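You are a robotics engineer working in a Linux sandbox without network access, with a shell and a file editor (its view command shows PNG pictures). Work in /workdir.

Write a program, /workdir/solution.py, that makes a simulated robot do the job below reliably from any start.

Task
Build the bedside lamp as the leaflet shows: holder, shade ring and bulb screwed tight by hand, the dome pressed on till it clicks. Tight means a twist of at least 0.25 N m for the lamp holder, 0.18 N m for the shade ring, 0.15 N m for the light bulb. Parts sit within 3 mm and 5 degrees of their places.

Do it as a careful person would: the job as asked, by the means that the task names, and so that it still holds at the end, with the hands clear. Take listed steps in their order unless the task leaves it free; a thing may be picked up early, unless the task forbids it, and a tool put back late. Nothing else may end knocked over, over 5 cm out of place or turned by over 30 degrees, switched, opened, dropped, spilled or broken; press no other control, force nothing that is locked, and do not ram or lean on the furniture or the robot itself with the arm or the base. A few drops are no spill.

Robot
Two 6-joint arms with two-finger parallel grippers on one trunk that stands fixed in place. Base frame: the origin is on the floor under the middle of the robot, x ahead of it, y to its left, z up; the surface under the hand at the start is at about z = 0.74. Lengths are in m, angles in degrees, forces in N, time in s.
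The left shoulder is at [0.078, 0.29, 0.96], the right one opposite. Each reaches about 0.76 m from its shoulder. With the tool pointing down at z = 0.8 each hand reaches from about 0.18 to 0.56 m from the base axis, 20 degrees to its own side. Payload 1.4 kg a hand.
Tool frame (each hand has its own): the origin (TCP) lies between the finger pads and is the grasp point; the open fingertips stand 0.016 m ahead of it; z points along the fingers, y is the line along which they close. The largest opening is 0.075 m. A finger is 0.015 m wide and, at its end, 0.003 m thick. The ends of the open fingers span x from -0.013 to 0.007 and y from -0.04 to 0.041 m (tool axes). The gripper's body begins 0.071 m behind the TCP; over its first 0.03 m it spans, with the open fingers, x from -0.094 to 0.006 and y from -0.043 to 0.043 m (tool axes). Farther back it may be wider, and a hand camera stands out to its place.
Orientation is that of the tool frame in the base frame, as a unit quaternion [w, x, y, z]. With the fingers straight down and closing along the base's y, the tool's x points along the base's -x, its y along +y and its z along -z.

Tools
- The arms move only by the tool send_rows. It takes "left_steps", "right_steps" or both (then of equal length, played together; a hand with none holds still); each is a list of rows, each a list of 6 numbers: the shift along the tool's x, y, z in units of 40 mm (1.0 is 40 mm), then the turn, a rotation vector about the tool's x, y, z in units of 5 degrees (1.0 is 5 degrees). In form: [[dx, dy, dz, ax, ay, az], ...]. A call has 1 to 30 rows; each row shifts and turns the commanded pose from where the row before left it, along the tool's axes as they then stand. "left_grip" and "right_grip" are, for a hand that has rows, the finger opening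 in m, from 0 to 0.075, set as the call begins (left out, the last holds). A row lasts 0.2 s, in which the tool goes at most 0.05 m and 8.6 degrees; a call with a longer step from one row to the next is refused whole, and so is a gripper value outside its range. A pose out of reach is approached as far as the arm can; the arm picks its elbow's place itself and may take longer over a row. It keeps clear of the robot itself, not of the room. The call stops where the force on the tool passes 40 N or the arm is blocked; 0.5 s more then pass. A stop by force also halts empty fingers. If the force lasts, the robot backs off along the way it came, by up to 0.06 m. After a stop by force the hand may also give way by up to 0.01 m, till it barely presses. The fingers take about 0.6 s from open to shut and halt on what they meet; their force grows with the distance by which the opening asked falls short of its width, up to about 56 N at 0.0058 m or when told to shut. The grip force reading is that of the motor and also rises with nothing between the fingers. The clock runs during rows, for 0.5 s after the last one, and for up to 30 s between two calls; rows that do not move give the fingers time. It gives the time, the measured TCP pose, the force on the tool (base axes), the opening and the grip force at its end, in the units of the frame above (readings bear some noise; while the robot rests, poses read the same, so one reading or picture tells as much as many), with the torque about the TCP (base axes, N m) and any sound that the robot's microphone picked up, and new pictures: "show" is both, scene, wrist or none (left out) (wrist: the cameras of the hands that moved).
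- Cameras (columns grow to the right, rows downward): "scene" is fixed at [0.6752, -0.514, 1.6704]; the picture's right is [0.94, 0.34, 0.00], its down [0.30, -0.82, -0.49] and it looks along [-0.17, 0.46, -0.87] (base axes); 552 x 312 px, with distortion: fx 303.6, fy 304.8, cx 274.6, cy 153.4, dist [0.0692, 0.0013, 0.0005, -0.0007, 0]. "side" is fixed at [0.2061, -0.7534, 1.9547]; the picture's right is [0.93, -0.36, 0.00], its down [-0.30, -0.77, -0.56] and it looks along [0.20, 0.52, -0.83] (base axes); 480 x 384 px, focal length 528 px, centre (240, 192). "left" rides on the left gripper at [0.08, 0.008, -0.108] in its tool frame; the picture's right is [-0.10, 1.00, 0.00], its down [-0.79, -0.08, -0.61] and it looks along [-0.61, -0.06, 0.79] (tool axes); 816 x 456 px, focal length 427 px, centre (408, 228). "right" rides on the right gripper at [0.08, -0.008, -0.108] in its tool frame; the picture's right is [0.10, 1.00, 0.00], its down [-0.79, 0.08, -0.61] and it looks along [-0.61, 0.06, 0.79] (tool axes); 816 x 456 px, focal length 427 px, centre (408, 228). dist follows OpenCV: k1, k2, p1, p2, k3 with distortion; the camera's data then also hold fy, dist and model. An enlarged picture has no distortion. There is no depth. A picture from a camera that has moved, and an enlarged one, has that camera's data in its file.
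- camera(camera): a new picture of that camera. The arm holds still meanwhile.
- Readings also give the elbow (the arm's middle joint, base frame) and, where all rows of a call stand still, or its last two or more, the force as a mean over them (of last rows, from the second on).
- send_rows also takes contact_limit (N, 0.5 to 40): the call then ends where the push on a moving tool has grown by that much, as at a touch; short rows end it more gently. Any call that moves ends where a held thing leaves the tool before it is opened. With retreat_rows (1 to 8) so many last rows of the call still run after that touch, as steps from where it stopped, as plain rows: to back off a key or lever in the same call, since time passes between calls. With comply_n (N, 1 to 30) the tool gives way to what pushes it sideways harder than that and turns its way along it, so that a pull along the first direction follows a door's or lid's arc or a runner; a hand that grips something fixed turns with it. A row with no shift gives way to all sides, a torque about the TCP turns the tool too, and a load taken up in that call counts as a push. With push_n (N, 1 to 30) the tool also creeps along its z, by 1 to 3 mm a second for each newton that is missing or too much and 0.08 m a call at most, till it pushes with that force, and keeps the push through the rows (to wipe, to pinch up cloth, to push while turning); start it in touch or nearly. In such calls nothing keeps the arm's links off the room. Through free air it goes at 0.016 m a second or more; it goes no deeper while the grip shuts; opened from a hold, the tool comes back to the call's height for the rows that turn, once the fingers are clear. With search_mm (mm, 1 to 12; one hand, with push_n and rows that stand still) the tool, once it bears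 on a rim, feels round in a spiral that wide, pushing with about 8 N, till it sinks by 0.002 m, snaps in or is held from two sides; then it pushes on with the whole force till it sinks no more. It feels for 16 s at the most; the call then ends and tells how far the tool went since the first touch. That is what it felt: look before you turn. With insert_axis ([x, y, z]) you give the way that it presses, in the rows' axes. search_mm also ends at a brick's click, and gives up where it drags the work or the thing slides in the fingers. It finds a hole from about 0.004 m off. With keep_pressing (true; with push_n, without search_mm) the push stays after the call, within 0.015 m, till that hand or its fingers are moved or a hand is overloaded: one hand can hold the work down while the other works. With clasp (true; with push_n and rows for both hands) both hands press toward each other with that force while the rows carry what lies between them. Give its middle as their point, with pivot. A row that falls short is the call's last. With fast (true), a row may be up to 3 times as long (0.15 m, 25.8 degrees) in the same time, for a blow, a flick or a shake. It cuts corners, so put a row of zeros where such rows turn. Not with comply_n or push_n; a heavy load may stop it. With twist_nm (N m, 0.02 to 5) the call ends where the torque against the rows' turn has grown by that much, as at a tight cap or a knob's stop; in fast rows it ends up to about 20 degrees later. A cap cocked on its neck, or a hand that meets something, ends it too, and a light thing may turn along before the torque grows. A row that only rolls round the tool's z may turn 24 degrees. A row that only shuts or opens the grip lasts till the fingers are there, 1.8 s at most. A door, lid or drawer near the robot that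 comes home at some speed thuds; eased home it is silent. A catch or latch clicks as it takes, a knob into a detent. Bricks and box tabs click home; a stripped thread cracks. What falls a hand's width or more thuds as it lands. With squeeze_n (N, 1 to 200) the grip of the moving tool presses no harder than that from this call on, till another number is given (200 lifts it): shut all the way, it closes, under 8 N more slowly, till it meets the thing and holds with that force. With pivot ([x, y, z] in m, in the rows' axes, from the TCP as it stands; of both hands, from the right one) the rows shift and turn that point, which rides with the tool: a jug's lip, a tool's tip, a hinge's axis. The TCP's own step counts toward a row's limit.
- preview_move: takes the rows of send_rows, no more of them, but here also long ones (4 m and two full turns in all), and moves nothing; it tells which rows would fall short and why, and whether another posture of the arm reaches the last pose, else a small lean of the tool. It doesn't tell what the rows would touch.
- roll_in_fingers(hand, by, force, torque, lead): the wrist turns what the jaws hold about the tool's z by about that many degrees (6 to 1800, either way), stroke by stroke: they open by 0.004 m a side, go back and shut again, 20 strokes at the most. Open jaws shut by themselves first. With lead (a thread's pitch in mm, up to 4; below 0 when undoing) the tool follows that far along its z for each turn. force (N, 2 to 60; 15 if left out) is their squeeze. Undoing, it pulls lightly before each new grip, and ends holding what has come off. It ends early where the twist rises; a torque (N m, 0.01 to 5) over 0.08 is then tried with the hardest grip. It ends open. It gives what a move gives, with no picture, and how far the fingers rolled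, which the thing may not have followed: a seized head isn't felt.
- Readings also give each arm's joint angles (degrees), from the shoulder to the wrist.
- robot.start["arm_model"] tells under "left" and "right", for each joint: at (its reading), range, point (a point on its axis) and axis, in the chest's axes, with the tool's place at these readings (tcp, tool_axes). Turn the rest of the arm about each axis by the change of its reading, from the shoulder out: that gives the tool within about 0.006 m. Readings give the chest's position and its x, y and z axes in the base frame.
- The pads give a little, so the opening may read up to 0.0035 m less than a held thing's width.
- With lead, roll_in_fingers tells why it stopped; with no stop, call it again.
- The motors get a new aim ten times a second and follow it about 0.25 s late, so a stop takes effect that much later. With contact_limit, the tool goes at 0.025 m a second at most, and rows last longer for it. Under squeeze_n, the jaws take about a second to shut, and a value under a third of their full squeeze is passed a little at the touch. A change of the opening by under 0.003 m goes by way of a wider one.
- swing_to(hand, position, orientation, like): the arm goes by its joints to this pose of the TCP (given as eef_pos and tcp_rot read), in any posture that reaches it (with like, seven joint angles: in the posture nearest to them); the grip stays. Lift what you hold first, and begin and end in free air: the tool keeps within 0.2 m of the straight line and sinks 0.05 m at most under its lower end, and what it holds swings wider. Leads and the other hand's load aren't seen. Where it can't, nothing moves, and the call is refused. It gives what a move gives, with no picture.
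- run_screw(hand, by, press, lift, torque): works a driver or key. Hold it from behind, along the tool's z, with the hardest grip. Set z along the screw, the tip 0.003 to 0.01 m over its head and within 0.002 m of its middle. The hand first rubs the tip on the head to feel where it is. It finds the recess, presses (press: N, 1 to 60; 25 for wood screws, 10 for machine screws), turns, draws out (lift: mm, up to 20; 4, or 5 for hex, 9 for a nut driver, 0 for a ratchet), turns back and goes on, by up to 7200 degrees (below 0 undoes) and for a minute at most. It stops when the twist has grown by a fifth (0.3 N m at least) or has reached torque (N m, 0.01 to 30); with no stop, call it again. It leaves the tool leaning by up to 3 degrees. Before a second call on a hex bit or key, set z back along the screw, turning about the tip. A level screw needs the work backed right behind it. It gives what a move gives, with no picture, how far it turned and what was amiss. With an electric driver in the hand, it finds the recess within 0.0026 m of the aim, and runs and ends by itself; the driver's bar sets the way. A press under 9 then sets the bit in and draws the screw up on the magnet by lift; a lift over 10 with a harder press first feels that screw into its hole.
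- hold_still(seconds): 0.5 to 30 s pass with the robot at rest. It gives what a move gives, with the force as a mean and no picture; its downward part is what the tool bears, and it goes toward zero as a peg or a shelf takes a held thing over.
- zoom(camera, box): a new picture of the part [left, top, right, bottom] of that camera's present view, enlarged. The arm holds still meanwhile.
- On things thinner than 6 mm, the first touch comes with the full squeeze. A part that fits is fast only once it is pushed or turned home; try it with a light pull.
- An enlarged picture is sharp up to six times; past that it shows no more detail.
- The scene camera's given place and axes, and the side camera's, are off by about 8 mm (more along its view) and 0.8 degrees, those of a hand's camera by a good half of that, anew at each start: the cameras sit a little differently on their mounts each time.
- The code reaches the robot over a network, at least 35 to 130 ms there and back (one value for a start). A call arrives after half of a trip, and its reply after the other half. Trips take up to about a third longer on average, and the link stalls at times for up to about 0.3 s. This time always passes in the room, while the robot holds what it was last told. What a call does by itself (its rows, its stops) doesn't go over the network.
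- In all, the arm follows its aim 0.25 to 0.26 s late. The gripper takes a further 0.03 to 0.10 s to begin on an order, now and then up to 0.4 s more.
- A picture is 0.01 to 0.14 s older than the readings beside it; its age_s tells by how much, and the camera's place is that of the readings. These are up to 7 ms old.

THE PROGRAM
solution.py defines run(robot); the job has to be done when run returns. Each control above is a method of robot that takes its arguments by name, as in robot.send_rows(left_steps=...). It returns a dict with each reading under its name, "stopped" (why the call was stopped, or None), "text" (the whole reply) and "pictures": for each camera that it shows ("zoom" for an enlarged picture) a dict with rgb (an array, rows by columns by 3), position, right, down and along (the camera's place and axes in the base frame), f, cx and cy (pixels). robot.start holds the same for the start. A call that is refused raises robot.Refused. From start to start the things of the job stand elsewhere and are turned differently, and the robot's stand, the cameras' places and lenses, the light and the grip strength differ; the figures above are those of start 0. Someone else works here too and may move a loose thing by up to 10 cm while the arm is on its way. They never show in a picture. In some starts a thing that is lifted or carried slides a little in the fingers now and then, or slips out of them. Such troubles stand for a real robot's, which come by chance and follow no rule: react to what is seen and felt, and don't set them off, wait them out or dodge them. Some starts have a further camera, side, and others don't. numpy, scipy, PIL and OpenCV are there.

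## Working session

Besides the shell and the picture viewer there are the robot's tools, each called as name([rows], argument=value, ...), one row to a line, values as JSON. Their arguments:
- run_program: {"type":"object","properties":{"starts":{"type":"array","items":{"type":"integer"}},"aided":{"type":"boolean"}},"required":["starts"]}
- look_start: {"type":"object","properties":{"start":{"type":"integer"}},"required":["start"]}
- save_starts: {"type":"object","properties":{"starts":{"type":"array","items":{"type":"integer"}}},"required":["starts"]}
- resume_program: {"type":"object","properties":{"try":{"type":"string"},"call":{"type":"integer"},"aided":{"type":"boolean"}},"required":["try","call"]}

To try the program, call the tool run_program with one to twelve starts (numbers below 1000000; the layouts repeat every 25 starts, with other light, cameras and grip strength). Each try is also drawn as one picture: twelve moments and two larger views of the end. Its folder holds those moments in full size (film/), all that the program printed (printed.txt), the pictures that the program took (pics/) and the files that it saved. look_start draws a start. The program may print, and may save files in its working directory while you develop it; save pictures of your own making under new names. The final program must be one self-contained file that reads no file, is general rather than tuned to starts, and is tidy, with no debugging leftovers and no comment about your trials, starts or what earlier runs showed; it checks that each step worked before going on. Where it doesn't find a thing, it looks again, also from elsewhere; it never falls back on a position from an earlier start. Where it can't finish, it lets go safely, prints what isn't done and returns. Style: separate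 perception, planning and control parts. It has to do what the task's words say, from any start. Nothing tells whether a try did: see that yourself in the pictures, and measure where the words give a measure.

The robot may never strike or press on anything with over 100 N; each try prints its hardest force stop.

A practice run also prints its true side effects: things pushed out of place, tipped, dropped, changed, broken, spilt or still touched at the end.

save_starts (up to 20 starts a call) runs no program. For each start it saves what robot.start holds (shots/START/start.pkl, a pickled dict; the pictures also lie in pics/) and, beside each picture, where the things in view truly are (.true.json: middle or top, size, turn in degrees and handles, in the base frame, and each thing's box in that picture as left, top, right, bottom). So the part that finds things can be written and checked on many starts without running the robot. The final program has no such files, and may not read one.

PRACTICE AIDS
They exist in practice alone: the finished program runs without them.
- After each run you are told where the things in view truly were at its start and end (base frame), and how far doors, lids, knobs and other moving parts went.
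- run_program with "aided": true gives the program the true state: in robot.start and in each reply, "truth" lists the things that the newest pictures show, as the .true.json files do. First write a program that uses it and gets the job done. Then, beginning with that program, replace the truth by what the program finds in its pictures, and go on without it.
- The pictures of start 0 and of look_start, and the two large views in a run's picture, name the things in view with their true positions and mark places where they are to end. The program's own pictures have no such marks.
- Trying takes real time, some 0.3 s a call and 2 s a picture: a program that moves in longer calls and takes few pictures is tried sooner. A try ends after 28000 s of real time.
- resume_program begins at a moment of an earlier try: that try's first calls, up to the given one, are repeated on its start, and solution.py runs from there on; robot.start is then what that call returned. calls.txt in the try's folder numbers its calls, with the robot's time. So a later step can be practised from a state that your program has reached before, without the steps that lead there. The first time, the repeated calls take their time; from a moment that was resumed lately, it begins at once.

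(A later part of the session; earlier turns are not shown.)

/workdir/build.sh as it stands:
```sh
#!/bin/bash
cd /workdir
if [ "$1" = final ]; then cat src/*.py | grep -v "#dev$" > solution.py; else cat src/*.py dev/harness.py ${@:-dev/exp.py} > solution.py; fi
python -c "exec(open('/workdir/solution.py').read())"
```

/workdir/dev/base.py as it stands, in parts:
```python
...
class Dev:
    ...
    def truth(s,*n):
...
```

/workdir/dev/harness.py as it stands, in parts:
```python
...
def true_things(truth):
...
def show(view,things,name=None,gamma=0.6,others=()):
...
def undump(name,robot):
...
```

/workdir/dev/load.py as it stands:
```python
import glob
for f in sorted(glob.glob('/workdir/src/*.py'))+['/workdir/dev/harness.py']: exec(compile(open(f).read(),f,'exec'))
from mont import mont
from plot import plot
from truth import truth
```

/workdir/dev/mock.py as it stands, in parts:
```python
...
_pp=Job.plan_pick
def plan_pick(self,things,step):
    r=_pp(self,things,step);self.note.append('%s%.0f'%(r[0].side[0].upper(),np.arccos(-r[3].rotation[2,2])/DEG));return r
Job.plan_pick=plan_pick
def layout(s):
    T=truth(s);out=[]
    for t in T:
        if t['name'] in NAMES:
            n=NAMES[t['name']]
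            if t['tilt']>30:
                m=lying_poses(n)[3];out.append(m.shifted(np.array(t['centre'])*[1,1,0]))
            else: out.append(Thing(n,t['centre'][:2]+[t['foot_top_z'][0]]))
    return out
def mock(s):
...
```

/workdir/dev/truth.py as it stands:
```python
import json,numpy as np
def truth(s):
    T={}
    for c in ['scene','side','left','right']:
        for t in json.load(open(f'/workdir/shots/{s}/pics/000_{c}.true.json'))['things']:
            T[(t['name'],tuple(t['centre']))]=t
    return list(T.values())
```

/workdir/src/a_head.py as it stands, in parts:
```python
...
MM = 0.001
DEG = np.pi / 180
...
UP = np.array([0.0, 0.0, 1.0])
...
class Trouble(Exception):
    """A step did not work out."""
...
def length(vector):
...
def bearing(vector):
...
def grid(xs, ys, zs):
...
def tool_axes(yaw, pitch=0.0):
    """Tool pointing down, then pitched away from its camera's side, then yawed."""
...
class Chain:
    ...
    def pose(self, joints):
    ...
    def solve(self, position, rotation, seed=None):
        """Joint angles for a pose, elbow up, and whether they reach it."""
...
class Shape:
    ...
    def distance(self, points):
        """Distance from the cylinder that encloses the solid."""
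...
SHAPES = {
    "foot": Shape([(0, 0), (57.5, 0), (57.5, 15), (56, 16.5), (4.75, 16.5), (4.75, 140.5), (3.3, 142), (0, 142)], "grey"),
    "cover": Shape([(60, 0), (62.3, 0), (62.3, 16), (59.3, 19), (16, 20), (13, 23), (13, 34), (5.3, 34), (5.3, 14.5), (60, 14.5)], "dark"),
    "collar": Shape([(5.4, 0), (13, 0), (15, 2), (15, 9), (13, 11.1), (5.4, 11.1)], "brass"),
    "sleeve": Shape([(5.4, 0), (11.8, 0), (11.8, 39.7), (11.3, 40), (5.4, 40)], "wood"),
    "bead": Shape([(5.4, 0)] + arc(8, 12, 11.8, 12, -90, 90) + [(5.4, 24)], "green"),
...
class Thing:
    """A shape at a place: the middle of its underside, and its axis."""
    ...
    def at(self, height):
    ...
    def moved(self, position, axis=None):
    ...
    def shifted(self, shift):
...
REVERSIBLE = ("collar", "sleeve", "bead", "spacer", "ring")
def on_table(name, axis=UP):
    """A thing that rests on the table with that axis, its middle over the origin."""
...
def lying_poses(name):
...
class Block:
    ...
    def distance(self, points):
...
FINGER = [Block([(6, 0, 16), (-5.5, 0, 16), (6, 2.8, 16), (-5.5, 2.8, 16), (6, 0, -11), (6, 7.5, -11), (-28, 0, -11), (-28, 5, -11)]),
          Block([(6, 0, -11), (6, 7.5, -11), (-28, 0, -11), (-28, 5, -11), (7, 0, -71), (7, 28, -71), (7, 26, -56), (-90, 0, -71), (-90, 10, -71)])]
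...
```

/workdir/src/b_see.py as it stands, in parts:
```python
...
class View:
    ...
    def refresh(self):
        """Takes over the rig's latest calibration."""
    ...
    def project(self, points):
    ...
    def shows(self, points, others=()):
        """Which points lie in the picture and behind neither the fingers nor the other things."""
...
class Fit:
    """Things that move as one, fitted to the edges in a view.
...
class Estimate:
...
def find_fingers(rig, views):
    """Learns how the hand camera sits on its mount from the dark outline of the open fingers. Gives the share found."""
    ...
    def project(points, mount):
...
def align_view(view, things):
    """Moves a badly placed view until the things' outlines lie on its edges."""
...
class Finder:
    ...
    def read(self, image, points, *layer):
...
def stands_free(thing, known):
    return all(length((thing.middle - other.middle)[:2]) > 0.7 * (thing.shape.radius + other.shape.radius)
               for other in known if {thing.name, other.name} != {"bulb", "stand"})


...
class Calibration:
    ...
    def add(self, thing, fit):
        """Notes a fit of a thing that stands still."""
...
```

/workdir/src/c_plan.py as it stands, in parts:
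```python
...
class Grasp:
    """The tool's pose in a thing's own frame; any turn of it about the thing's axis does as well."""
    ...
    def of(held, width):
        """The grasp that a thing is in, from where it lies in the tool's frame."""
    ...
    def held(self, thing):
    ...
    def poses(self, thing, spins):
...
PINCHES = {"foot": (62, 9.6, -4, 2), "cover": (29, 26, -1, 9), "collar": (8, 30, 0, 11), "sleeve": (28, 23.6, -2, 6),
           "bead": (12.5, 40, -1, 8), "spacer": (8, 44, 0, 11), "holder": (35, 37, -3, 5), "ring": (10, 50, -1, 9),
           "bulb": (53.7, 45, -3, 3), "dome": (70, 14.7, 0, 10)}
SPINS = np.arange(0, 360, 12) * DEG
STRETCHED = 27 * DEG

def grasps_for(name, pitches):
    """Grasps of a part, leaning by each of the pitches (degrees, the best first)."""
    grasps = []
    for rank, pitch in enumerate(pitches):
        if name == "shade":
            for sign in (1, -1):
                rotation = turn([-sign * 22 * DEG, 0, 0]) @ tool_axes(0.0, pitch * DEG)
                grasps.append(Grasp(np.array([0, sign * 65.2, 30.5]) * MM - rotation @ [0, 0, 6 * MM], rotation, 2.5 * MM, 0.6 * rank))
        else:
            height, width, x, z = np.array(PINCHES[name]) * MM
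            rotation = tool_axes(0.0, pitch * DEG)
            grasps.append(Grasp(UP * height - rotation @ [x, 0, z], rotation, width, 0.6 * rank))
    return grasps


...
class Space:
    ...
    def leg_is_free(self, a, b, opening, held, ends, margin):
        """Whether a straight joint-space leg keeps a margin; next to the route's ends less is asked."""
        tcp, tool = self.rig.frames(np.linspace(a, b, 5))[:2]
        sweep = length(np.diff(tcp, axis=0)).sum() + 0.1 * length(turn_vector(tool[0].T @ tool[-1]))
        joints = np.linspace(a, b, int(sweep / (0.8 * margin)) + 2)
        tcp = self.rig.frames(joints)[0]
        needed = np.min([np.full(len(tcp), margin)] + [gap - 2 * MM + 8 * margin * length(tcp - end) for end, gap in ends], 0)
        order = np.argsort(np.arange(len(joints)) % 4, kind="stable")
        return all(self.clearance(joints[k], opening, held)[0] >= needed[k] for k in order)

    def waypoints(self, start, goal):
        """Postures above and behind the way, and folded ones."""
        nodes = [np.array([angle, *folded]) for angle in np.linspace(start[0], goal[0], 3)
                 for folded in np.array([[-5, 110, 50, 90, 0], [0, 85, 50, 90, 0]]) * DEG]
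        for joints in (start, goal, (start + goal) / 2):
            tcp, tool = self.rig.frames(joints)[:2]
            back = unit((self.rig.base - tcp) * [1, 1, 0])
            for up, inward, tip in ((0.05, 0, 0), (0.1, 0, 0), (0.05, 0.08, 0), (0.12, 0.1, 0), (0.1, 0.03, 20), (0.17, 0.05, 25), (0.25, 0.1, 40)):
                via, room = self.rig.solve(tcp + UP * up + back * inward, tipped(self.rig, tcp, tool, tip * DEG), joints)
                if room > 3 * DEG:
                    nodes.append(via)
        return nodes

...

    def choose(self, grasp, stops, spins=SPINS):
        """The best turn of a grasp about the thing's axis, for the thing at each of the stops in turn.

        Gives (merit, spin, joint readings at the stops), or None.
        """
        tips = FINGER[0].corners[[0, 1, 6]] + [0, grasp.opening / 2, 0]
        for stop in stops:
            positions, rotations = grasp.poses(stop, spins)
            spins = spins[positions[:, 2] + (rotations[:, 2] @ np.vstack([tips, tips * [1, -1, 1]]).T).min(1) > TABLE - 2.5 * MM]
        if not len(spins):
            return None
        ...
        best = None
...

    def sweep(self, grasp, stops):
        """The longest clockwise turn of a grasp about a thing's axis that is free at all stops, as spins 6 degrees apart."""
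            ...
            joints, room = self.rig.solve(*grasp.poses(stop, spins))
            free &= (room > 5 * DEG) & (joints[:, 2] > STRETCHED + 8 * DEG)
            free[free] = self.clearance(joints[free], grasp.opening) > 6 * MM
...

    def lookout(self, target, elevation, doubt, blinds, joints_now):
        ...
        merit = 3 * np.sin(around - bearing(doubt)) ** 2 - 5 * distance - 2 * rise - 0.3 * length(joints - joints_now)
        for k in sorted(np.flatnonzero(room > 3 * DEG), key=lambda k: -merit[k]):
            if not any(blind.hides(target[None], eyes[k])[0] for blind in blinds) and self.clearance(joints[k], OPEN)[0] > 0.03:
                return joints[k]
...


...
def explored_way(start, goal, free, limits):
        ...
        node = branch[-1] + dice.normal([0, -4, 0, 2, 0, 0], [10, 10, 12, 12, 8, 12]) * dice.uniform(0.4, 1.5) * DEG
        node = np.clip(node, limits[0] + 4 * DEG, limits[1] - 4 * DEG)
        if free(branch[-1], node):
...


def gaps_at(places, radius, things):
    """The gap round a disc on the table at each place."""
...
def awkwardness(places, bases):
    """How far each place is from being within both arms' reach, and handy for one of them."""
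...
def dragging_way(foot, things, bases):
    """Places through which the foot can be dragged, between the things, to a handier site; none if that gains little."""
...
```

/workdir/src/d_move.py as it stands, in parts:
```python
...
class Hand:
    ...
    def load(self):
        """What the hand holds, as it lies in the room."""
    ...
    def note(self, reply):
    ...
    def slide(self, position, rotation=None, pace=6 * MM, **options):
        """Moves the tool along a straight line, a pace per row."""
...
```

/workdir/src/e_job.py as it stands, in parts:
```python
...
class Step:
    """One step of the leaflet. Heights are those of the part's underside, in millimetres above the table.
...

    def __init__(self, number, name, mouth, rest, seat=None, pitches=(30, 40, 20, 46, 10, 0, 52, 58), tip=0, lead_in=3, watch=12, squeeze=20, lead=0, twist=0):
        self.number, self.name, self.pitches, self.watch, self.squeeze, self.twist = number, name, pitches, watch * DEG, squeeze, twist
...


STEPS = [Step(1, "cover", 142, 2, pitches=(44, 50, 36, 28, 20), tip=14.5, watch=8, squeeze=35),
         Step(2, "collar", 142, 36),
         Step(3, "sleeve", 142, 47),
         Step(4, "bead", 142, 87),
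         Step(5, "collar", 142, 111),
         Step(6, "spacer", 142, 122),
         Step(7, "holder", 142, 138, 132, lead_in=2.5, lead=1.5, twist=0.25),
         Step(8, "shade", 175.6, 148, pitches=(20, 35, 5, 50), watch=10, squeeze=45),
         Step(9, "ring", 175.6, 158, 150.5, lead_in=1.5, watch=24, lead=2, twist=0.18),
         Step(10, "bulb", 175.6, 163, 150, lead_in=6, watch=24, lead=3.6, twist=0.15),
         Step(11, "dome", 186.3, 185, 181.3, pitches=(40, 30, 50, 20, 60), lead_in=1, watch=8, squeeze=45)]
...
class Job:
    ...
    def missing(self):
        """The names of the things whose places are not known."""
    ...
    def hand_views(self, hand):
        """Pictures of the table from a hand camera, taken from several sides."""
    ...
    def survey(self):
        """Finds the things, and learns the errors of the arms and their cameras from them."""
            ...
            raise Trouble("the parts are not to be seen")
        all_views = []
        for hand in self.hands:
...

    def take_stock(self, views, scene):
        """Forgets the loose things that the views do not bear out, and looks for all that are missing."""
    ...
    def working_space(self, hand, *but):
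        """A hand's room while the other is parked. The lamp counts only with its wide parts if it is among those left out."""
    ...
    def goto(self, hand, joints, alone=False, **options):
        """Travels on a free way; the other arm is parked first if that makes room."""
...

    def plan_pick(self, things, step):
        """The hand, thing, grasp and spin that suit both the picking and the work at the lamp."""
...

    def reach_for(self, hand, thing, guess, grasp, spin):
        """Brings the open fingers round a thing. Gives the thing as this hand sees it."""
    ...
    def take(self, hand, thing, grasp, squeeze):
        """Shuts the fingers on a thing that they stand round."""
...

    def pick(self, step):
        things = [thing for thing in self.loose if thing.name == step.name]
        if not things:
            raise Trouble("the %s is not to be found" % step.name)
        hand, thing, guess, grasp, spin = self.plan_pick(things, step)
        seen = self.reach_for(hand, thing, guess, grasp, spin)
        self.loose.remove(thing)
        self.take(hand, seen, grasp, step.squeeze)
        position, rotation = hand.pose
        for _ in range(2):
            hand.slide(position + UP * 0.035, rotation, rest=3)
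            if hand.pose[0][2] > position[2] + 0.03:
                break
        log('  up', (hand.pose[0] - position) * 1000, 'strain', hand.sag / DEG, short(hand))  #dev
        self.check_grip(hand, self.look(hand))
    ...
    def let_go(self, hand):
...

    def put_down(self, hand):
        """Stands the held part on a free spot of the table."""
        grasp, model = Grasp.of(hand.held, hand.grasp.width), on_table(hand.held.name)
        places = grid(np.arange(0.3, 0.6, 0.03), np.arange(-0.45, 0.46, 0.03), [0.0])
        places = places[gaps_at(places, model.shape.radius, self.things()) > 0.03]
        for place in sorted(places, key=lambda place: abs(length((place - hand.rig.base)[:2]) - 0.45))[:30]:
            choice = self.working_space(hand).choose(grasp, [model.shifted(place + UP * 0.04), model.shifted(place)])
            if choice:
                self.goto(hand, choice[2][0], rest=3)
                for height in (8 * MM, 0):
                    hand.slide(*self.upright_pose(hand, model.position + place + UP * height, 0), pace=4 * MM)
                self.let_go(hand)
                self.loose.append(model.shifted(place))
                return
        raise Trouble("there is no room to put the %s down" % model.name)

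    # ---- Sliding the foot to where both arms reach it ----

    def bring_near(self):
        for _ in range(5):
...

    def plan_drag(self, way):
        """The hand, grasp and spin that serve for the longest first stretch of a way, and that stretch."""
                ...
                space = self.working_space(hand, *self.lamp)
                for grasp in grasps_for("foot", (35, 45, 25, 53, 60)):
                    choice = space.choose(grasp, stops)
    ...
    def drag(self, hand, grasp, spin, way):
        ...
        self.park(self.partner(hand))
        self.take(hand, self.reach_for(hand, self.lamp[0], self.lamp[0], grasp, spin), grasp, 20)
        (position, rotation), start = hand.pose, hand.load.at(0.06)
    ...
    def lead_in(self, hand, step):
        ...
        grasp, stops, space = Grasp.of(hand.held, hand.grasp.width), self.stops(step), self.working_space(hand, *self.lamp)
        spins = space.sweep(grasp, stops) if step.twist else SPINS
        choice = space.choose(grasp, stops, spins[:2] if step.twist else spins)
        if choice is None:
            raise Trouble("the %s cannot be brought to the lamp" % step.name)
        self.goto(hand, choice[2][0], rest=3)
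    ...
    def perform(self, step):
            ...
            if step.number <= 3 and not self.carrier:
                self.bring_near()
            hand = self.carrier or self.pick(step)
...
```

```bash
cd /workdir; python - <<'E'
def sub(f,a,b,n=1):
    s=open(f).read();assert s.count(a)>=1,(f,a);open(f,'w').write(s.replace(a,b) if n==0 else s.replace(a,b,n))
P='src/c_plan.py';J='src/e_job.py'
sub(P,'''SPINS = np''','''# How much higher a part is pinched (mm) by a hand that leans so far that its camera nears the table.
RAISED = {"foot": 35, "collar": 4, "sleeve": 4, "bead": 7, "spacer": 4}
SPINS = np''')
sub(P,'''            rotation = tool_axes(0.0, pitch * DEG)
''','''            height += RAISED.get(name, 0) * MM * np.clip((pitch - 46) / 6, 0, 1)
            rotation = tool_axes(0.0, pitch * DEG)
''')
sub(P,'STRETCHED = 27 * DEG','STRETCHED = 23 * DEG')
sub(P,'joints[:, 2] > STRETCHED + 8 * DEG','joints[:, 2] > STRETCHED + 12 * DEG')
sub(P,'''        order = np.argsort(np.arange(len(joints)) % 4, kind="stable")''','''        order = np.argsort(np.arange(len(joints)) % 4, kind="stable")''')
sub(P,'''                if room > 3 * DEG:
                    nodes.append(via)''','''                if room > 3 * DEG and via[2] > STRETCHED:
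                    nodes.append(via)''')
sub(P,'''        node = np.clip(node, limits[0] + 4 * DEG, limits[1] - 4 * DEG)''','''        node = np.clip(node, limits[0] + 4 * DEG + np.eye(6)[2] * STRETCHED, limits[1] - 4 * DEG)''')
sub(P,'''np.flatnonzero(room > 3 * DEG), key=lambda k: -merit[k]):
            if not any(blind''','''np.flatnonzero((room > 3 * DEG) & (joints[:, 2] > STRETCHED + 8 * DEG)), key=lambda k: -merit[k]):
            if not any(blind''')
sub(J,'pitches=(30, 40, 20, 46, 10, 0, 52, 58)','pitches=(30, 40, 20, 46, 10, 0, 49, 52, 58)')
sub(J,'pitches=(44, 50, 36, 28, 20)','pitches=(44, 50, 36, 28, 20, 55)')
sub(J,'pitches=(20, 35, 5, 50)','pitches=(20, 35, 5, 46, 52)')
sub(J,'(35, 45, 25, 53, 60)','(35, 45, 25, 53, 60, 66)')
s=open(J).read()
a=s.index('    def plan_pick');b=s.index('    def reach_for')
s=s[:a]+'''    def plan_pick(self, step, pitches, for_lamp):
        """The hand, thing, grasp and spin that suit the picking and, if asked, the work at the lamp as well; or None."""
        things, stops, best = [thing for thing in self.loose if thing.name == step.name], self.stops(step), None
        ways_up = [(thing, thing) for thing in things] + [(thing, thing.moved(thing.at(thing.shape.height), -thing.axis))
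                                                          for thing in things if thing.name in REVERSIBLE and thing.axis[2] < 0.9]
        for hand in self.hands:
            there = self.working_space(hand, *self.lamp)
            for grasp in grasps_for(step.name, pitches):
                later = there.choose(grasp, stops) if for_lamp else [0]
                merit = later and later[0] + (0.3 * min(len(there.sweep(grasp, stops)), 20) if step.twist and for_lamp else 0)
                for thing, guess in ways_up if later else ():
                    now = self.working_space(hand, thing).choose(grasp, [guess, guess.shifted(UP * 0.04)])
                    if now and (best is None or now[0] + merit > best[0]):
                        best = now[0] + merit, hand, thing, guess, grasp, now[1]
        return best and best[1:]

'''+s[b:]
s=s.replace('''    def pick(self, step):
        things = [thing for thing in self.loose if thing.name == step.name]
        if not things:
            raise Trouble("the %s is not to be found" % step.name)
        hand, thing, guess, grasp, spin = self.plan_pick(things, step)
        seen''','''    def pick(self, step):
        """Picks up the step's part. If it lies so that it cannot go straight to the lamp, it is first laid down more handily."""
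        for _ in range(3):
            plan = self.plan_pick(step, step.pitches, for_lamp=True)
            if plan:
                return self.lift(step, *plan)
            plan = self.plan_pick(step, (*step.pitches, 80, -80, 100, -100), for_lamp=False)
            if not plan:
                break
            self.put_down(self.lift(step, *plan))
        raise Trouble("no %s is found that a hand can take" % step.name)

    def lift(self, step, hand, thing, guess, grasp, spin):
        seen''')
a=s.index('    def put_down');b=s.index('    # ---- Sliding the foot')
s=s[:a]+'''    def put_down(self, hand):
        """Sets the held part on a free spot of the table: upright if that can be done, or else lying with its top away from the arm."""
        grasp, space, name = Grasp.of(hand.held, hand.grasp.width), self.working_space(hand), hand.held.name
        places = grid(np.arange(0.3, 0.6, 0.03), np.arange(-0.45, 0.46, 0.03), [0.0])
        places = places[gaps_at(places, max(SHAPES[name].radius, SHAPES[name].height / 2), self.things()) > 0.04]
        for place in sorted(places, key=lambda place: abs(length((place - hand.rig.base)[:2]) - 0.44) + 0.3 * length((place - hand.pose[0])[:2]))[:20]:
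            for model in [on_table(name)] + sorted(lying_poses(name), key=lambda model: model.axis @ (hand.rig.base - place)):
                choice = space.choose(grasp, [model.shifted(place + UP * 0.04), model.shifted(place)])
                if choice:
                    self.goto(hand, choice[2][0], rest=3)
                    for height in (8 * MM, 0):
                        hand.slide(*grasp.poses(model.shifted(place + UP * height), choice[1]), pace=4 * MM)
                    self.let_go(hand)
                    self.loose.append(model.shifted(place))
                    return
        raise Trouble("there is no room to put the %s down" % name)

'''+s[b:]
open(J,'w').write(s)
sub('dev/mock.py','''def plan_pick(self,things,step):
    r=_pp(self,things,step);self.note.append(''','''def plan_pick(self,*a,**k):
    r=_pp(self,*a,**k);self.note.append('none' if not r else ''')
E
(OMP_NUM_THREADS=1 python dev/mock.py 5 11 18 24 > /tmp/mock.txt 2>&1 &)
cat > dev/surv2.py <<'E'
exec(open('/workdir/dev/load.py').read())
import sys,glob
def snap(*a): pass
def stock_errors(job): return ''
_log=log
def log(*a):
    if VERB: _log(*a)
VERB=len(sys.argv)==2
class FakeRobot: pass
def errs(things,Ts):
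    E=np.array([min(((t.middle-u.middle)[:2] for u in Ts if u.name==t.name),key=length) for t in things]);m=np.median(E,0)
    return 'offset %s spread %.1f max %.1f '%(m*1000,np.median(length(E-m))*1000,length(E-m).max()*1000)+' '.join('%s%s'%(t.name,(e-m)*1000) for t,e in zip(things,E) if length(e-m)>0.008)
def test(f):
    s=int(f.split('start')[-1].split('/')[0]);job,scene,views=undump(f,FakeRobot())
    for v in views[0]+views[1]+[scene]: v.image=cv2.GaussianBlur(v.rgb.astype(np.float32), (0, 0), 0.7) + 12
    Ts=true_things(truth(s%25));t0=time.time()
    _log(s,'scene',len(job.loose),errs(job.loose,Ts)[:150])
    job.calibrate(views[0]+views[1]);t1=time.time()
    job.take_stock(views[0]+views[1],scene)
    _log('    ->',job.missing(),errs(job.things(),Ts),[len(x) for x in job.calibration.sightings.values()],[h.rig.errors[3:6]/DEG for h in job.hands],[h.rig.errors[18:21]*1000 for h in job.hands],'cpu',round(t1-t0),round(time.time()-t1))
    return job,scene,views
if __name__=='__main__':
    for s in sys.argv[1:]: test(f'/workdir/runs/039_start{s}/survey.pkl')
E
python - <<'E'
J='/workdir/src/e_job.py'
s=open(J).read()
a=s.index('        all_views = []');b=s.index('    def take_stock')
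s=s[:a]+'''        views = [view for hand in self.hands for view in self.hand_views(hand)]
        self.calibrate(views)
        self.take_stock(views, scene)

    def calibrate(self, views):
        """Learns the errors of the arms and their cameras, and the things' places, from rough guesses of these."""
        for hand in self.hands:
            own = [view for view in views if view.rig is hand.rig]
            find_fingers(hand.rig, own)
            for number, view in enumerate(own):
                view.refresh()
                if number < 2:
                    align_view(view, self.loose)
                self.learn(view, [10 * MM, 10 * MM, 4 * MM])
        for sightings in self.calibration.sightings.values():
            sightings.clear()
        for view in views:
            view.refresh()
            self.learn(view, 3 * MM, rounds=0)
        self.calibration.solve(6)

    def learn(self, view, spread=1.5 * MM, rounds=4):
        """Improves the calibration with the loose things that a view shows."""
        for thing in self.loose:
            fit = Fit(view, [thing], spread, self.things(thing))
            if fit.count > 25 and fit.support > 0.58:
                self.calibration.add(thing, fit)
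        self.calibration.solve(rounds)
        view.refresh()

'''+s[b:]
open(J,'w').write(s)
E
OMP_NUM_THREADS=1 timeout 560 python dev/surv2.py 4 5 6 10 11 13 15 16 18 19 21 24 | sed 's/array//g'; cat /tmp/mock.txt
```

```text
4 scene 12 offset [-16.6  23.7] spread 4.3 max 10.7 dome[-2.3 10.5]
    -> [] offset [-11.8   7.7] spread 0.6 max 3.1  [40, 44] [([-1.4, -0.6, -1.1]), ([3.6, 0.3, 3.5])] [([-16.1,   7. ,   0.2]), ([ 4.3,  6.1, -5. ])] cpu 19 14
5 scene 13 offset [-5.4 -7.8] spread 2.7 max 6.1 
    -> [] offset [-6.7 -2.5] spread 0.5 max 1.3  [56, 55] [([-0.6,  2.6,  2.1]), ([4.1, 1.8, 1.7])] [([-8.3, -3.7, -3.1]), ([12. , -1.6, -6.1])] cpu 19 8
6 scene 13 offset [16.2 21.9] spread 6.1 max 15.6 sleeve[ 7.8 13.5] stand[-4.  -7.2] dome[-2.  -9.2] collar[ 3.6 11.7] bead[ 0.  11.5]
    -> [] offset [5.3 5.2] spread 0.4 max 1.5  [45, 50] [([-0.3, -0.7, -0.4]), ([ 6.3,  0.3, -2.8])] [([ 3.5,  5.2, -1.7]), ([32. ,  9. , -5.4])] cpu 16 11
10 scene 13 offset [-1.   1.4] spread 1.3 max 9.1 dome[0.6 9.1]
    -> [] offset [-1.8 -1.2] spread 0.9 max 5.0  [47, 55] [([ 1.7, -2.4, -0.7]), ([-0.8,  0.3, -0.4])] [([ 8.4,  2.8, -3.4]), ([-5.2,  0.3, -2.8])] cpu 16 8
11 scene 11 offset [-11.8  -2.2] spread 4.5 max 7.8 
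    -> [] offset [-9.8  0.7] spread 1.1 max 7.0  [42, 42] [([ 1. ,  0.7, -0.4]), ([ 1.7, -0.3,  0.4])] [([-4.2, -2.5, -4.5]), ([-1.9,  0.4, -4.6])] cpu 14 11
13 scene 13 offset [ 23. -15.] spread 4.8 max 8.3 cover[ 6.3 -5.2] spacer[ 6.6 -5. ]
    -> [] offset [15.1 -1.3] spread 1.0 max 3.4  [52, 59] [([ 0.3,  2.5, -1.2]), ([-1. , -1. , -1.1])] [([16.1, -8.3, -2.3]), ([11.9, -4.5,  0.2])] cpu 13 8
15 scene 11 offset [ 7.  -4.8] spread 1.1 max 2.7 
    -> [] offset [ 5.8 -0.2] spread 1.2 max 3.0  [43, 44] [([1.2, 1. , 1.1]), ([-4.2, -1.9, -4. ])] [([10.3, -2.4, -3.5]), ([-8.3, -1.2,  0.3])] cpu 15 10
16 scene 13 offset [ 8.5 22.9] spread 4.7 max 8.4 cover[-2.   8.1]
    -> [] offset [9.4 6.8] spread 0.5 max 1.3  [55, 58] [([-3.5, -2.2,  1. ]), ([-1.5, -1.5, -0.6])] [([-5.3, 10.9,  3.5]), ([ 3. ,  4. , -1.2])] cpu 13 6
18 scene 9 offset [ 12.8 -19.1] spread 9.9 max 20.4 collar[  2.9 -12.2] ring[-6.3  7.6] spacer[  2.  -16.7] dome[-9.  18.3] collar[10.3  0. ] holder[-1.4  8.7]
    -> [] offset [ 2.9 -6.1] spread 1.3 max 2.1  [36, 32] [([ 3.3, -3. ,  0.8]), ([-0.8, -1.1, -0.5])] [([18.8, -1.5, -6.8]), ([-2.3, -2.7, -0.1])] cpu 13 13
19 scene 13 offset [-19.7 -10.6] spread 2.8 max 491.8 bulb[460.5 172.6]
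    -> [] offset [-15.3  -1.2] spread 1.0 max 4.6  [48, 53] [([ 1.9,  0.7, -0.7]), ([ 1.9, -1.9, -0.7])] [([-7.5, -4.2, -2.2]), ([-6.5, -4.8, -3.3])] cpu 11 8
21 scene 13 offset [-11.8  -1.9] spread 0.9 max 2.4 
    -> [] offset [-5.   0.7] spread 1.8 max 3.6  [51, 52] [([ 2.3,  0.3, -1.8]), ([-4.3, -0.9, -2.4])] [([ 2.5, -3.3, -4.8]), ([-23.3,   1.2,   3.6])] cpu 11 5
24 scene 11 offset [  2.3 -10.2] spread 1.6 max 3.4 
    -> [] offset [-3.6 -6. ] spread 1.2 max 22.0 bulb[ 19.6 -10. ] [43, 43] [([-0.3,  0.7,  1.9]), ([5.2, 1.8, 0.5])] [([-1.2, -3.4, -4.3]), ([18.6, -0.8, -7.2])] cpu 10 19
start 5 []
    DRAG right [459. -64. 740.] [429. -64. 740.] 3
    cov: L44 w28/10 col: L30 w33/10 sle: L30 w33/10 bea: R40 w33/10 col: L46 w33/10 spa: L30 w33/10 hol: R30 w33/8 r168 r180 r66 sha: R29 w24/10 rin: R30 w39/8 r156 r180 r66 bul: R30 w39/9 r132 r156 r66 dom: R40 w28/10 | R [51.9 43.8] cpu 52 rows 3378
start 11 []
    DRAG left [706.  -9. 740.] [596. -39. 740.] 8
Step 9 (ring): no hand can take hold of the ring on the lamp.
    TROUBLE ring no hand can take hold of the ring on the lamp ['build:623', 'perform:59', 'perform:591', 'screw:525', 'regrasp:499']
    cov: L50 w33/10 col: L46 w33/10 sle: L46 w33/10 bea: R40 w33/10 col: L46 w33/10 spa: R40 w33/10 hol: R40 w28/10 r48 r60 r60 sha: R41 w39/10 rin: R40 w39/10 r30 | R [63.4 59.8] cpu 30 rows 2383
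start 18 []
    DRAG left [459. 172. 740.] [399.  92. 740.] 7
Step 4 (bead): no bead is found that a hand can take.
    TROUBLE bead no bead is found that a hand can take ['build:623', 'perform:59', 'perform:572', 'pick:306']
    cov: R44 w28/10 col: R30 w33/9 sle: L30 w33/10 bea: none none | R [39.8 51.9] cpu 16 rows 935
start 24 []
    DRAG left [ 422. -104.  740.] [402. -84. 740.] 3
Step 10 (bulb): no bulb is found that a hand can take.
    TROUBLE bulb no bulb is found that a hand can take ['build:623', 'perform:59', 'perform:572', 'pick:306']
    cov: L44 w28/10 col: L30 w33/10 sle: R30 w33/10 bea: R30 w33/10 col: R40 w33/10 spa: L30 w33/10 hol: R30 w28/8 r180 r192 r66 sha: R29 w39/10 rin: R30 w33/6 r168 r204 r66 bul: none none | R [51.4 40.3] cpu 38 rows 2572
```

```bash
cd /workdir; grep -A32 "^DRAG" runs/038_start2/log.txt | grep -E "dragged|foot|at " | cut -c1-230 | head -16;  grep "dragged" runs/038_start1/log.txt | cut -c1-230 | sed -n '1,34p' | awk 'NR%3==0'; cat > /tmp/t.py <<'E'
import sys;sys.argv=['a','b','c']
exec(open('/workdir/dev/surv2.py').read().split("if __name__")[0])
job,scene,views=test('/workdir/runs/039_start24/survey.pkl')
b=[t for t in job.loose if t.name=='bulb'][0];print(b.position*1000,b.axis*100,b.middle*1000)
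k=0
for v in views[1]:
    if v.shows(b.cloud).mean()>0.6:
        im=show(v,job.things());u=v.project(b.middle).astype(int);cv2.imwrite(f'/tmp/b{k}.png',im[max(u[1]-90,0):u[1]+90,max(u[0]-130,0):u[0]+130,::-1]);k+=1
print(k)
E
rm -f /tmp/b?.png view/a.png; OMP_NUM_THREADS=1 python /tmp/t.py;python dev/mont.py view/a.png 3 1.4 /tmp/b?.png
```

```text
REACH foot right cost 0.0 q [28.7 56.8 55.4 34.7 92.6  4.2] t 148.0
  refit foot [ 1.8 -2.9 -0.4] 0.74 163
  refit foot [-2.7  2.5  0.9] 0.78 157
  at [-1.6 -0.7  0.6] t 159.8 F [-0.3, -0.2, 0.0] M [0.05, 0.02, -0.02] gap 0.0314 
  dragged [17.1 -2.5  0. ] -0.76 [-2.7 -2.1] [ 1.  -0.7  0.5  3.6 -0.2 -0.9] t 165.1 F [10.1, 1.9, -1.8] M [0.32, 0.25, 0.08] gap 0.0092  foot [592. -23. 740.] tilt 0 yaw 155.0
  dragged [  0.4 -12.7   0. ] 2.47 [0.5 1.7] [ 1.5 -0.2  0.4  1.8 -1.5 -0.9] t 167.8 F [8.1, 0.4, -1.2] M [0.5, 0.08, -0.09] gap 0.0093  foot [557. -33. 740.] tilt 2 yaw 122.0
  dragged [ 9.1 -7.2  0. ] 1.63 [-1.3  0.8] [ 2.1 -0.4  1.   1.9 -2.8 -0.8] t 170.0 F [7.9, -2.4, -0.1] M [0.42, 0.09, -0.05] gap 0.0095  foot [547. -38. 740.] tilt 2 yaw 111.0
  dragged [ 3.3 -5.3  0. ] 2.2 [-1.2  0.7] [ 2.3  0.   0.3  2.6 -3.8 -0.5] t 172.1 F [7.5, -2.6, 0.1] M [0.4, 0.05, -0.05] gap 0.0096  foot [523. -45. 739.] tilt 2 yaw 86.0
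  dragged [ 6.6 -6.8  0. ] 2.56 [-1.3  0.7] [ 2.8  0.2  0.2  3.  -4.6  0.2] t 173.6 F [8.5, -3.7, -0.7] M [0.28, 0.06, -0.08] gap 0.0097  foot [517. -47. 739.] tilt 2 yaw 81.0
  dragged [ 5. -2.  0.] 2.4 [-1.   0.4] [ 2.9  0.2  0.4  3.1 -5.5  0.1] t 176.0 F [8.6, -4.4, -0.7] M [0.28, 0.06, -0.14] gap 0.0097  foot [496. -52. 739.] tilt 2 yaw 62.0
  dragged [-2.8  4.   0. ] 1.47 [-0.1 -0.2] [ 2.4  0.4  0.3  3.  -5.5 -0.2] t 177.7 F [7.4, -4.0, 0.2] M [0.36, -0.01, -0.1] gap 0.0097  foot [479. -45. 740.] tilt 1 yaw 54.0
  dragged [2.5 1.9 0. ] 1.67 [-0.4 -0.2] [ 2.3  0.3  0.7  3.  -5.4 -0.3] t 179.2 F [8.2, -3.6, 0.7] M [0.31, 0.14, -0.12] gap 0.0096  foot [474. -46. 740.] tilt 1 yaw 50.0
  dragged [-0.8  0.1  0. ] 1.72 [-0.1 -0.2] [ 2.2  0.6  0.4  3.  -5.3 -0.3] t 180.6 F [7.0, -1.9, 0.3] M [0.38, 0.05, -0.18] gap 0.0097  foot [471. -48. 740.] tilt 1 yaw 46.0
  foot [472.8 -40.9 740. ] foot [471. -49. 740.] tilt 0 yaw 46.0
  at [-0.2  0.4  1.7] t 204.1 F [-1.5, -2.5, 2.6] M [0.08, 0.02, 0.07] gap 0.0485 
  dragged [-12.1 -11.8   0. ] 0.9 [1.7 1.3] [-3.6 -0.5 -0.   1.   6.  -0.3] t 164.7 F [-0.3, -9.2, 0.7] M [0.14, -0.21, -0.04] gap 0.0095  foot [589. -32. 739.] tilt 2 yaw 78.0
  dragged [ 5.6 -1.1  0. ] -0.46 [-0.8  0.7] [-2.6 -1.3  1.1  1.7  5.  -1.4] t 170.5 F [5.6, -8.1, -2.8] M [-0.12, 0.2, 0.0] gap 0.0095  foot [608.  18. 740.] tilt 0 yaw 69.0
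  dragged [-1.9 -5.7  0. ] -0.07 [-0.   0.4] [-2.3 -1.   0.   2.7  4.6 -1.4] t 175.8 F [4.6, -8.8, -3.4] M [0.09, -0.01, 0.17] gap 0.0094  foot [600.  63. 740.] tilt 0 yaw 65.0
  dragged [5.7 8.  0. ] 0.05 [-0.7  0.3] [-1.3 -1.1  0.5  2.6  3.9 -1.4] t 181.6 F [7.2, -6.4, -4.7] M [-0.2, 0.21, 0.04] gap 0.0094  foot [589. 118. 740.] tilt 0 yaw 68.0
  dragged [ 6.6 11.4  0. ] 1.1 [-0.6 -0.8] [ 0.7 -0.4  0.4  2.2 -0.4 -1.8] t 187.5 F [7.2, -0.3, -2.8] M [-0.38, 0.29, 0.08] gap 0.0096  foot [545. 154. 740.] tilt 0 yaw 119.0
  dragged [4.3 2.8 0. ] 2.27 [-0.8 -0.7] [ 2.  -0.1  0.6  4.  -5.8 -0. ] t 194.3 F [8.4, 2.2, -2.2] M [-0.07, 0.2, 0.17] gap 0.0094  foot [495. 165. 739.] tilt 1 yaw 157.0
  dragged [-1.7 -5.   0. ] 0.95 [-0.2  0.4] [ 0.8 -0.2  0.8  4.3 -2.5  0.7] t 199.4 F [9.0, -0.3, -5.5] M [0.01, 0.11, -0.08] gap 0.0094  foot [458. 154. 740.] tilt 0 yaw 153.0
  dragged [2.1 4.2 0. ] 2.67 [-0.7 -0.6] [ 2.1  0.7  0.5  4.3 -4.8  0.3] t 205.0 F [6.7, 6.3, -0.9] M [-0.28, 0.05, 0.06] gap 0.0094  foot [423. 154. 740.] tilt 1 yaw 172.0
  dragged [-0.6  0.8  0. ] 1.39 [ 0.1 -0.1] [ 1.4  0.8  1.   4.3 -5.1 -0.1] t 210.0 F [6.8, 5.1, 0.5] M [-0.32, 0.19, 0.06] gap 0.0095  foot [391. 149. 740.] tilt 0 yaw -174.0
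  dragged [-1.7 15.7  0. ] -0.4 [-1.1 -2.5] [-1.2 -0.3  0.3  5.5  1.5  1.2] t 447.0 F [1.5, 8.4, -1.8] M [-0.18, -0.4, -0.01] gap 0.01  foot [380. 136. 740.] tilt 0 yaw -159.0
  dragged [-3.1  6.2  0. ] 1.86 [ 0.2 -1.3] [-2.6  0.2  0.7  3.6  5.2 -0.2] t 453.5 F [-3.3, 10.1, -1.2] M [-0.22, -0.18, 0.05] gap 0.0095  foot [350.  80. 739.] tilt 2 yaw -103.0
24 scene 11 offset [  2.3 -10.2] spread 1.6 max 3.4 
    -> [] offset [-3.6 -6. ] spread 1.2 max 22.0 bulb[ 19.6 -10. ] [43, 43] [array([-0.3,  0.7,  1.9]), array([5.2, 1.8, 0.5])] [array([-1.2, -3.4, -4.3]), array([18.6, -0.8, -7.2])] cpu 11 20
[ 493.1 -490.4  751.8] [-94.8  24.9  19.9] [ 457.  -480.9  759.4]
4
```

View /workdir/view/a.png

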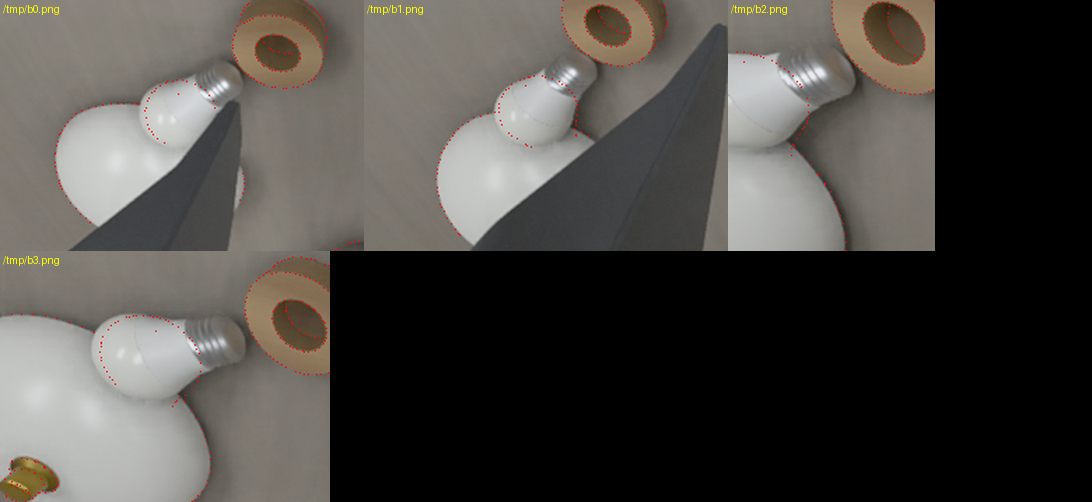

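```bash
cd /workdir; python - <<'E'
def sub(f,a,b,n=1):
    s=open(f).read();assert s.count(a)>=1,(f,a);open(f,'w').write(s.replace(a,b) if n==0 else s.replace(a,b,n))
P='src/c_plan.py';J='src/e_job.py';B='src/b_see.py'
sub(B,'''    return all(length((thing.middle - other.middle)[:2]) > 0.7 * (thing.shape.radius + other.shape.radius)
               for other in known if {thing.name, other.name} != {"bulb", "stand"})
''','''    """Whether a thing takes up no room that a known one has."""
    others = [other for other in known if {thing.name, other.name} != {"bulb", "stand"}]
    return all(length((thing.middle - other.middle)[:2]) > 0.7 * (thing.shape.radius + other.shape.radius) and
               (thing.axis[2] > 0.9 or other.shape.distance((thing.cloud - other.position) @ other.axes).min() > -8 * MM) for other in others)
''')
sub(P,'''# How much higher a part is pinched (mm) by a hand that leans so far that its camera nears the table.
RAISED = {"foot": 35, "collar": 4, "sleeve": 4, "bead": 7, "spacer": 4}
''','''# A hand that leans far, to reach far, pinches so much nearer and higher (mm); that keeps its camera off the table.
FAR_SHIFTS = {"foot": (0, 20), "collar": (1.5, 4), "sleeve": (2, 4), "bead": (3, 7), "spacer": (2, 4)}
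BULB_CAP = (17, 25.8, 0, 9)
''')
sub(P,'''            height, width, x, z = np.array(PINCHES[name]) * MM
            height += RAISED.get(name, 0) * MM * np.clip((pitch - 46) / 6, 0, 1)
            rotation = tool_axes(0.0, pitch * DEG)
            grasps.append(Grasp(UP * height - rotation @ [x, 0, z], rotation, width, 0.6 * rank))
''','''            nearer, higher = np.array(FAR_SHIFTS.get(name, (0, 0))) * MM * np.clip((pitch - 46) / 6, 0, 1) * (pitch < 70)
            rotation = tool_axes(0.0, pitch * DEG)
            for height, width, x, z in np.array([PINCHES[name]] + [BULB_CAP] * (name == "bulb" and abs(pitch) > 70)) * MM:
                grasps.append(Grasp([-nearer, 0, height + higher] - rotation @ [x, 0, z], rotation, width, 0.6 * rank))
''')
sub(P,'''    def choose(self, grasp, stops, spins=SPINS):''','''    def choose(self, grasp, stops, spins=None):''')
sub(P,'''        tips = FINGER[0].corners''','''        if spins is None:
            spins = bearing(stops[0].position - self.rig.base) + np.arange(0, 360, 12) * DEG
        tips = FINGER[0].corners''')
sub(P,'SPINS = np.arange(0, 360, 12) * DEG\n','')
sub(J,'''        spins = space.sweep(grasp, stops) if step.twist else SPINS
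        choice = space.choose(grasp, stops, spins[:2] if step.twist else spins)
''','''        spins = space.sweep(grasp, stops) if step.twist else None
        choice = space.choose(grasp, stops, spins[:2] if step.twist else None)
''')
sub(J,'''                spins = space.sweep(grasp, stops) if step.twist else SPINS
                choice = space.choose(grasp, stops, spins[:2] if step.twist else spins)
                if choice and len(spins) > 6 and (best is None or choice[0] + 0.3 * len(spins) > best[0]):
''','''                spins = space.sweep(grasp, stops) if step.twist else []
                choice = space.choose(grasp, stops, spins[:2] if step.twist else None)
                if choice and (len(spins) > 4 or not step.twist) and (best is None or choice[0] + 0.3 * len(spins) > best[0]):
''')
s=open(J).read()
s=s.replace('''    def plan_pick(self, step, pitches, for_lamp):
        """The hand, thing, grasp and spin that suit the picking and, if asked, the work at the lamp as well; or None."""
        things, stops, best = [thing for thing in self.loose if thing.name == step.name], self.stops(step), None
''','''    def plan_pick(self, things, pitches, step=None):
        """The hand, thing, grasp and spin that suit the picking and, given a step, the work at the lamp as well; or None."""
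        stops, best = step and self.stops(step), None
''').replace('''            for grasp in grasps_for(step.name, pitches):
                later = there.choose(grasp, stops) if for_lamp else [0]
                merit = later and later[0] + (0.3 * min(len(there.sweep(grasp, stops)), 20) if step.twist and for_lamp else 0)
''','''            for grasp in grasps_for(things[0].name, pitches):
                later = there.choose(grasp, stops) if step else [0]
                merit = later and later[0] + (0.3 * min(len(there.sweep(grasp, stops)), 20) if step and step.twist else 0)
''')
a=s.index('    def pick(self');b=s.index('        seen = self.reach_for(hand, thing, guess, grasp, spin)\n        self.loose.remove')
s=s[:a]+'''    def pick(self, step):
        """Picks up the step's part. If it lies so that it cannot go straight to the lamp, it is first laid down more handily."""
        for _ in range(3):
            things = [thing for thing in self.loose if thing.name == step.name]
            plan = things and self.plan_pick(things, step.pitches, step)
            if plan:
                return self.lift(*plan, step.squeeze)
            if not things or not self.move_aside(things):
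                break
        raise Trouble("no %s is found that a hand can take" % step.name)

    def move_aside(self, things, avoid=()):
        """Moves one of some things of a kind to a free and handy spot. Tells whether a hand could take one."""
        plan = self.plan_pick(things, (30, 40, 20, 46, 10, 49, 52, 80, -80, 100, -100))
        if plan:
            self.put_down(self.lift(*plan, 30), avoid)
        return bool(plan)

    def lift(self, hand, thing, guess, grasp, spin, squeeze):
'''+s[b:]
s=s.replace('''        self.take(hand, seen, grasp, step.squeeze)
        position''','''        self.take(hand, seen, grasp, squeeze)
        position''').replace('def put_down(self, hand):','def put_down(self, hand, avoid=()):').replace("SHAPES[name].height / 2), self.things()) > 0.04]","SHAPES[name].height / 2), [*self.things(), *avoid]) > 0.04]")
a=s.index('    def bring_near');b=s.index('    def plan_drag')
s=s[:a]+'''    def bring_near(self, last_chance):
        """Drags the foot as near as the things allow. At the last chance to do so, things that hem it in are moved aside."""
        for _ in range(7):
            foot = self.lamp[0]
            plan = self.plan_drag(dragging_way(foot, self.loose, self.bases))
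            if plan:
                self.drag(*plan)
                continue
            if not last_chance or length((self.bases - foot.position)[:, :2]).min() < 0.52:
                return
            ways = {thing: dragging_way(foot, [other for other in self.loose if other is not thing], self.bases) for thing in self.loose}
            hindrances = sorted((thing for thing in ways if len(ways[thing])), key=lambda thing: awkwardness(ways[thing], self.bases)[-1])
            if not any(self.move_aside([thing], [Thing("cover", place) for place in ways[thing]]) for thing in hindrances):
                return

'''+s[b:]
s=s.replace('self.bring_near()','self.bring_near(last_chance=step.number == 3)').replace('self.lamp[0], grasp, spin), grasp, 20)','self.lamp[0], grasp, spin), grasp, 45)')
open(J,'w').write(s)
sub('dev/mock.py','m=lying_poses(n)[3]','m=lying_poses(n)[20]')
E
(OMP_NUM_THREADS=1 python dev/mock.py 11 18 24 > /tmp/mock.txt 2>&1 &) ; OMP_NUM_THREADS=1 python /tmp/t.py; sleep 90; cat /tmp/mock.txt
```

```text
24 scene 11 offset [  2.3 -10.2] spread 1.6 max 3.4 
    -> [] offset [-3.7 -5.5] spread 1.1 max 2.9  [43, 43] [array([-0.3,  0.7,  1.9]), array([5.2, 1.8, 0.5])] [array([-1.2, -3.4, -4.3]), array([18.6, -0.8, -7.2])] cpu 14 38
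[ 416.1 -436.3  751.8] [ 51.3 -83.5  19.9] [ 435.6 -468.1  759.4]
4
start 11 []
    DRAG left [706.  -9. 740.] [596. -39. 740.] 8
    DRAG left [596.7 -37.3 740. ] [336.7  82.7 740. ] 33
    !! gap left sleeve slide settle 2.0
    cov: L50 w33/10 col: L46 w33/10 sle: L30 L30 w33/10 bea: L30 w33/10 col: L30 w33/10 spa: R30 w33/10 hol: R30 w28/7 r150 l192 l66 sha: R41 w39/10 rin: R30 w33/8 r138 l204 l66 bul: R30 w33/9 r114 l192 l66 dom: R40 w24/9 | R [35.2 47.3] cpu 42 rows 3912
start 18 []
    DRAG left [459. 172. 740.] [399.  92. 740.] 7
    cov: L44 w28/10 col: L30 w33/10 sle: L30 w33/10 bea: L52 w33/10 col: R30 w33/9 spa: L30 w33/10 hol: R30 w28/9 r108 l198 l66 sha: R29 w39/10 rin: R30 w39/10 r96 l210 l66 bul: R40 w33/10 r102 l174 l66 dom: R40 w28/10 | R [39.8 51.9] cpu 40 rows 3302
start 24 []
    DRAG right [ 422. -104.  740.] [402. -84. 740.] 3
Step 10 (bulb): no bulb is found that a hand can take.
    TROUBLE bulb no bulb is found that a hand can take ['build:637', 'perform:59', 'perform:586', 'pick:305']
    cov: L44 w28/10 col: L30 w33/10 sle: R30 w28/10 bea: L30 w33/10 col: R40 w33/10 spa: L30 w33/10 hol: R30 w28/8 r180 r192 r66 sha: R29 w39/10 rin: R30 w33/5 r168 r204 r66 bul: none R80 none R80 none R80 | R [51.5 40.4] cpu 44 rows 3020
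```

```bash
cd /workdir; cat > /tmp/t2.py <<'E'
exec(open('/workdir/dev/load.py').read())
job=undump('/tmp/mock24.pkl',None);step=STEPS[9]
b=[t for t in job.loose if t.name=='bulb'][0];hand=job.hands[1];print(b.middle*1000,b.axis*100,length((b.middle-hand.rig.base)[:2])*1000,bearing(b.middle-hand.rig.base)/DEG,bearing(b.axis)/DEG)
b0=lying_poses('bulb')[20].shifted(np.array([0.441,-0.465,0]))
for p in (46,52,58,66,74,80):
    g=grasps_for('bulb',[p])[0];sp=job.working_space(hand,b);th=job.working_space(hand,*job.lamp)
    c=sp.choose(g,[b,b.shifted(UP*0.04)]);l=th.choose(g,job.stops(step));c0=sp.choose(g,[b0,b0.shifted(UP*0.04)])
    print(p,c and (round(c[0],1),c[2][0]/DEG),c0 and (round(c0[0],1),c0[2][0]/DEG),l and (round(l[0],1),len(th.sweep(g,job.stops(step)))))
E
OMP_NUM_THREADS=1 python /tmp/t2.py
```

```text
[ 510.  -360.   759.4] [ 94.7 -25.4  19.9] 453.9823785126465 -7.594643368591463 -14.999999999999995
46 None None (np.float64(7.0), 26)
52 None None (np.float64(7.0), 26)
58 None None (np.float64(7.0), 25)
66 None None (np.float64(7.0), 25)
74 None None (np.float64(7.0), 24)
80 (np.float64(6.9), array([-10.9,  64.6,  54.5,  59. ,  82.3,   2.7])) None (np.float64(7.0), 24)
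```

```bash
cd /workdir; python - <<'E'
def sub(f,a,b,n=1):
    s=open(f).read();assert s.count(a)>=1,(f,a);open(f,'w').write(s.replace(a,b) if n==0 else s.replace(a,b,n))
J='src/e_job.py'
s=open(J).read()
a=s.index('    def put_down');b=s.index('    # ---- Sliding the foot')
s=s[:a]+'''    def put_down(self, hand, avoid=()):
        """Sets the held part on a free spot of the table: upright if that can be done, or else lying so that it can be taken from its top."""
        grasp, space, name = Grasp.of(hand.held, hand.grasp.width), self.working_space(hand), hand.held.name
        places = grid(np.arange(0.27, 0.6, 0.03), np.arange(-0.45, 0.46, 0.03), [0.0])
        places = places[gaps_at(places, max(SHAPES[name].radius, SHAPES[name].height / 2), [*self.things(), *avoid]) > 0.04]
        for place in sorted(places, key=lambda place: abs(length((place - hand.rig.base)[:2]) - 0.37) + 0.3 * length((place - hand.pose[0])[:2]))[:20]:
            options = []
            for model in [on_table(name)] + lying_poses(name):
                stops = [model.shifted(place + UP * 0.04), model.shifted(place)]
                now = space.choose(grasp, stops)
                again = now and ([np.inf] if model.axis[2] > 0.9 else space.choose(grasps_for(name, [58])[0], stops))
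                options += [(now[0] + again[0], stops[1], *now[1:])] if again else []
            if options:
                _, thing, spin, joints = max(options, key=lambda option: option[0])
                self.goto(hand, joints[0], rest=3)
                for height in (8 * MM, 0):
                    hand.slide(*grasp.poses(thing.shifted(UP * height), spin), pace=4 * MM)
                self.let_go(hand)
                self.loose.append(thing)
                return
        raise Trouble("there is no room to put the %s down" % name)

'''+s[b:]
open(J,'w').write(s)
sub(J,'Step(10, "bulb", 175.6, 163, 150,','Step(10, "bulb", 175.6, 163, 150, pitches=(30, 40, 20, 50, 10, 58, 66),')
E
OMP_NUM_THREADS=1 python dev/mock.py 24; ./build.sh
```

```text
start 24 []
    DRAG right [ 422. -104.  740.] [402. -84. 740.] 3
    cov: L44 w28/10 col: L30 w33/10 sle: R30 w28/10 bea: L30 w33/10 col: R40 w33/10 spa: L30 w33/10 hol: R30 w28/8 r180 r192 r66 sha: R29 w39/10 rin: R30 w33/5 r168 r204 r66 bul: none R80 R58 w33/9 r144 r174 r66 dom: R40 w28/10 | R [51.5 40.4] cpu 55 rows 3516
```

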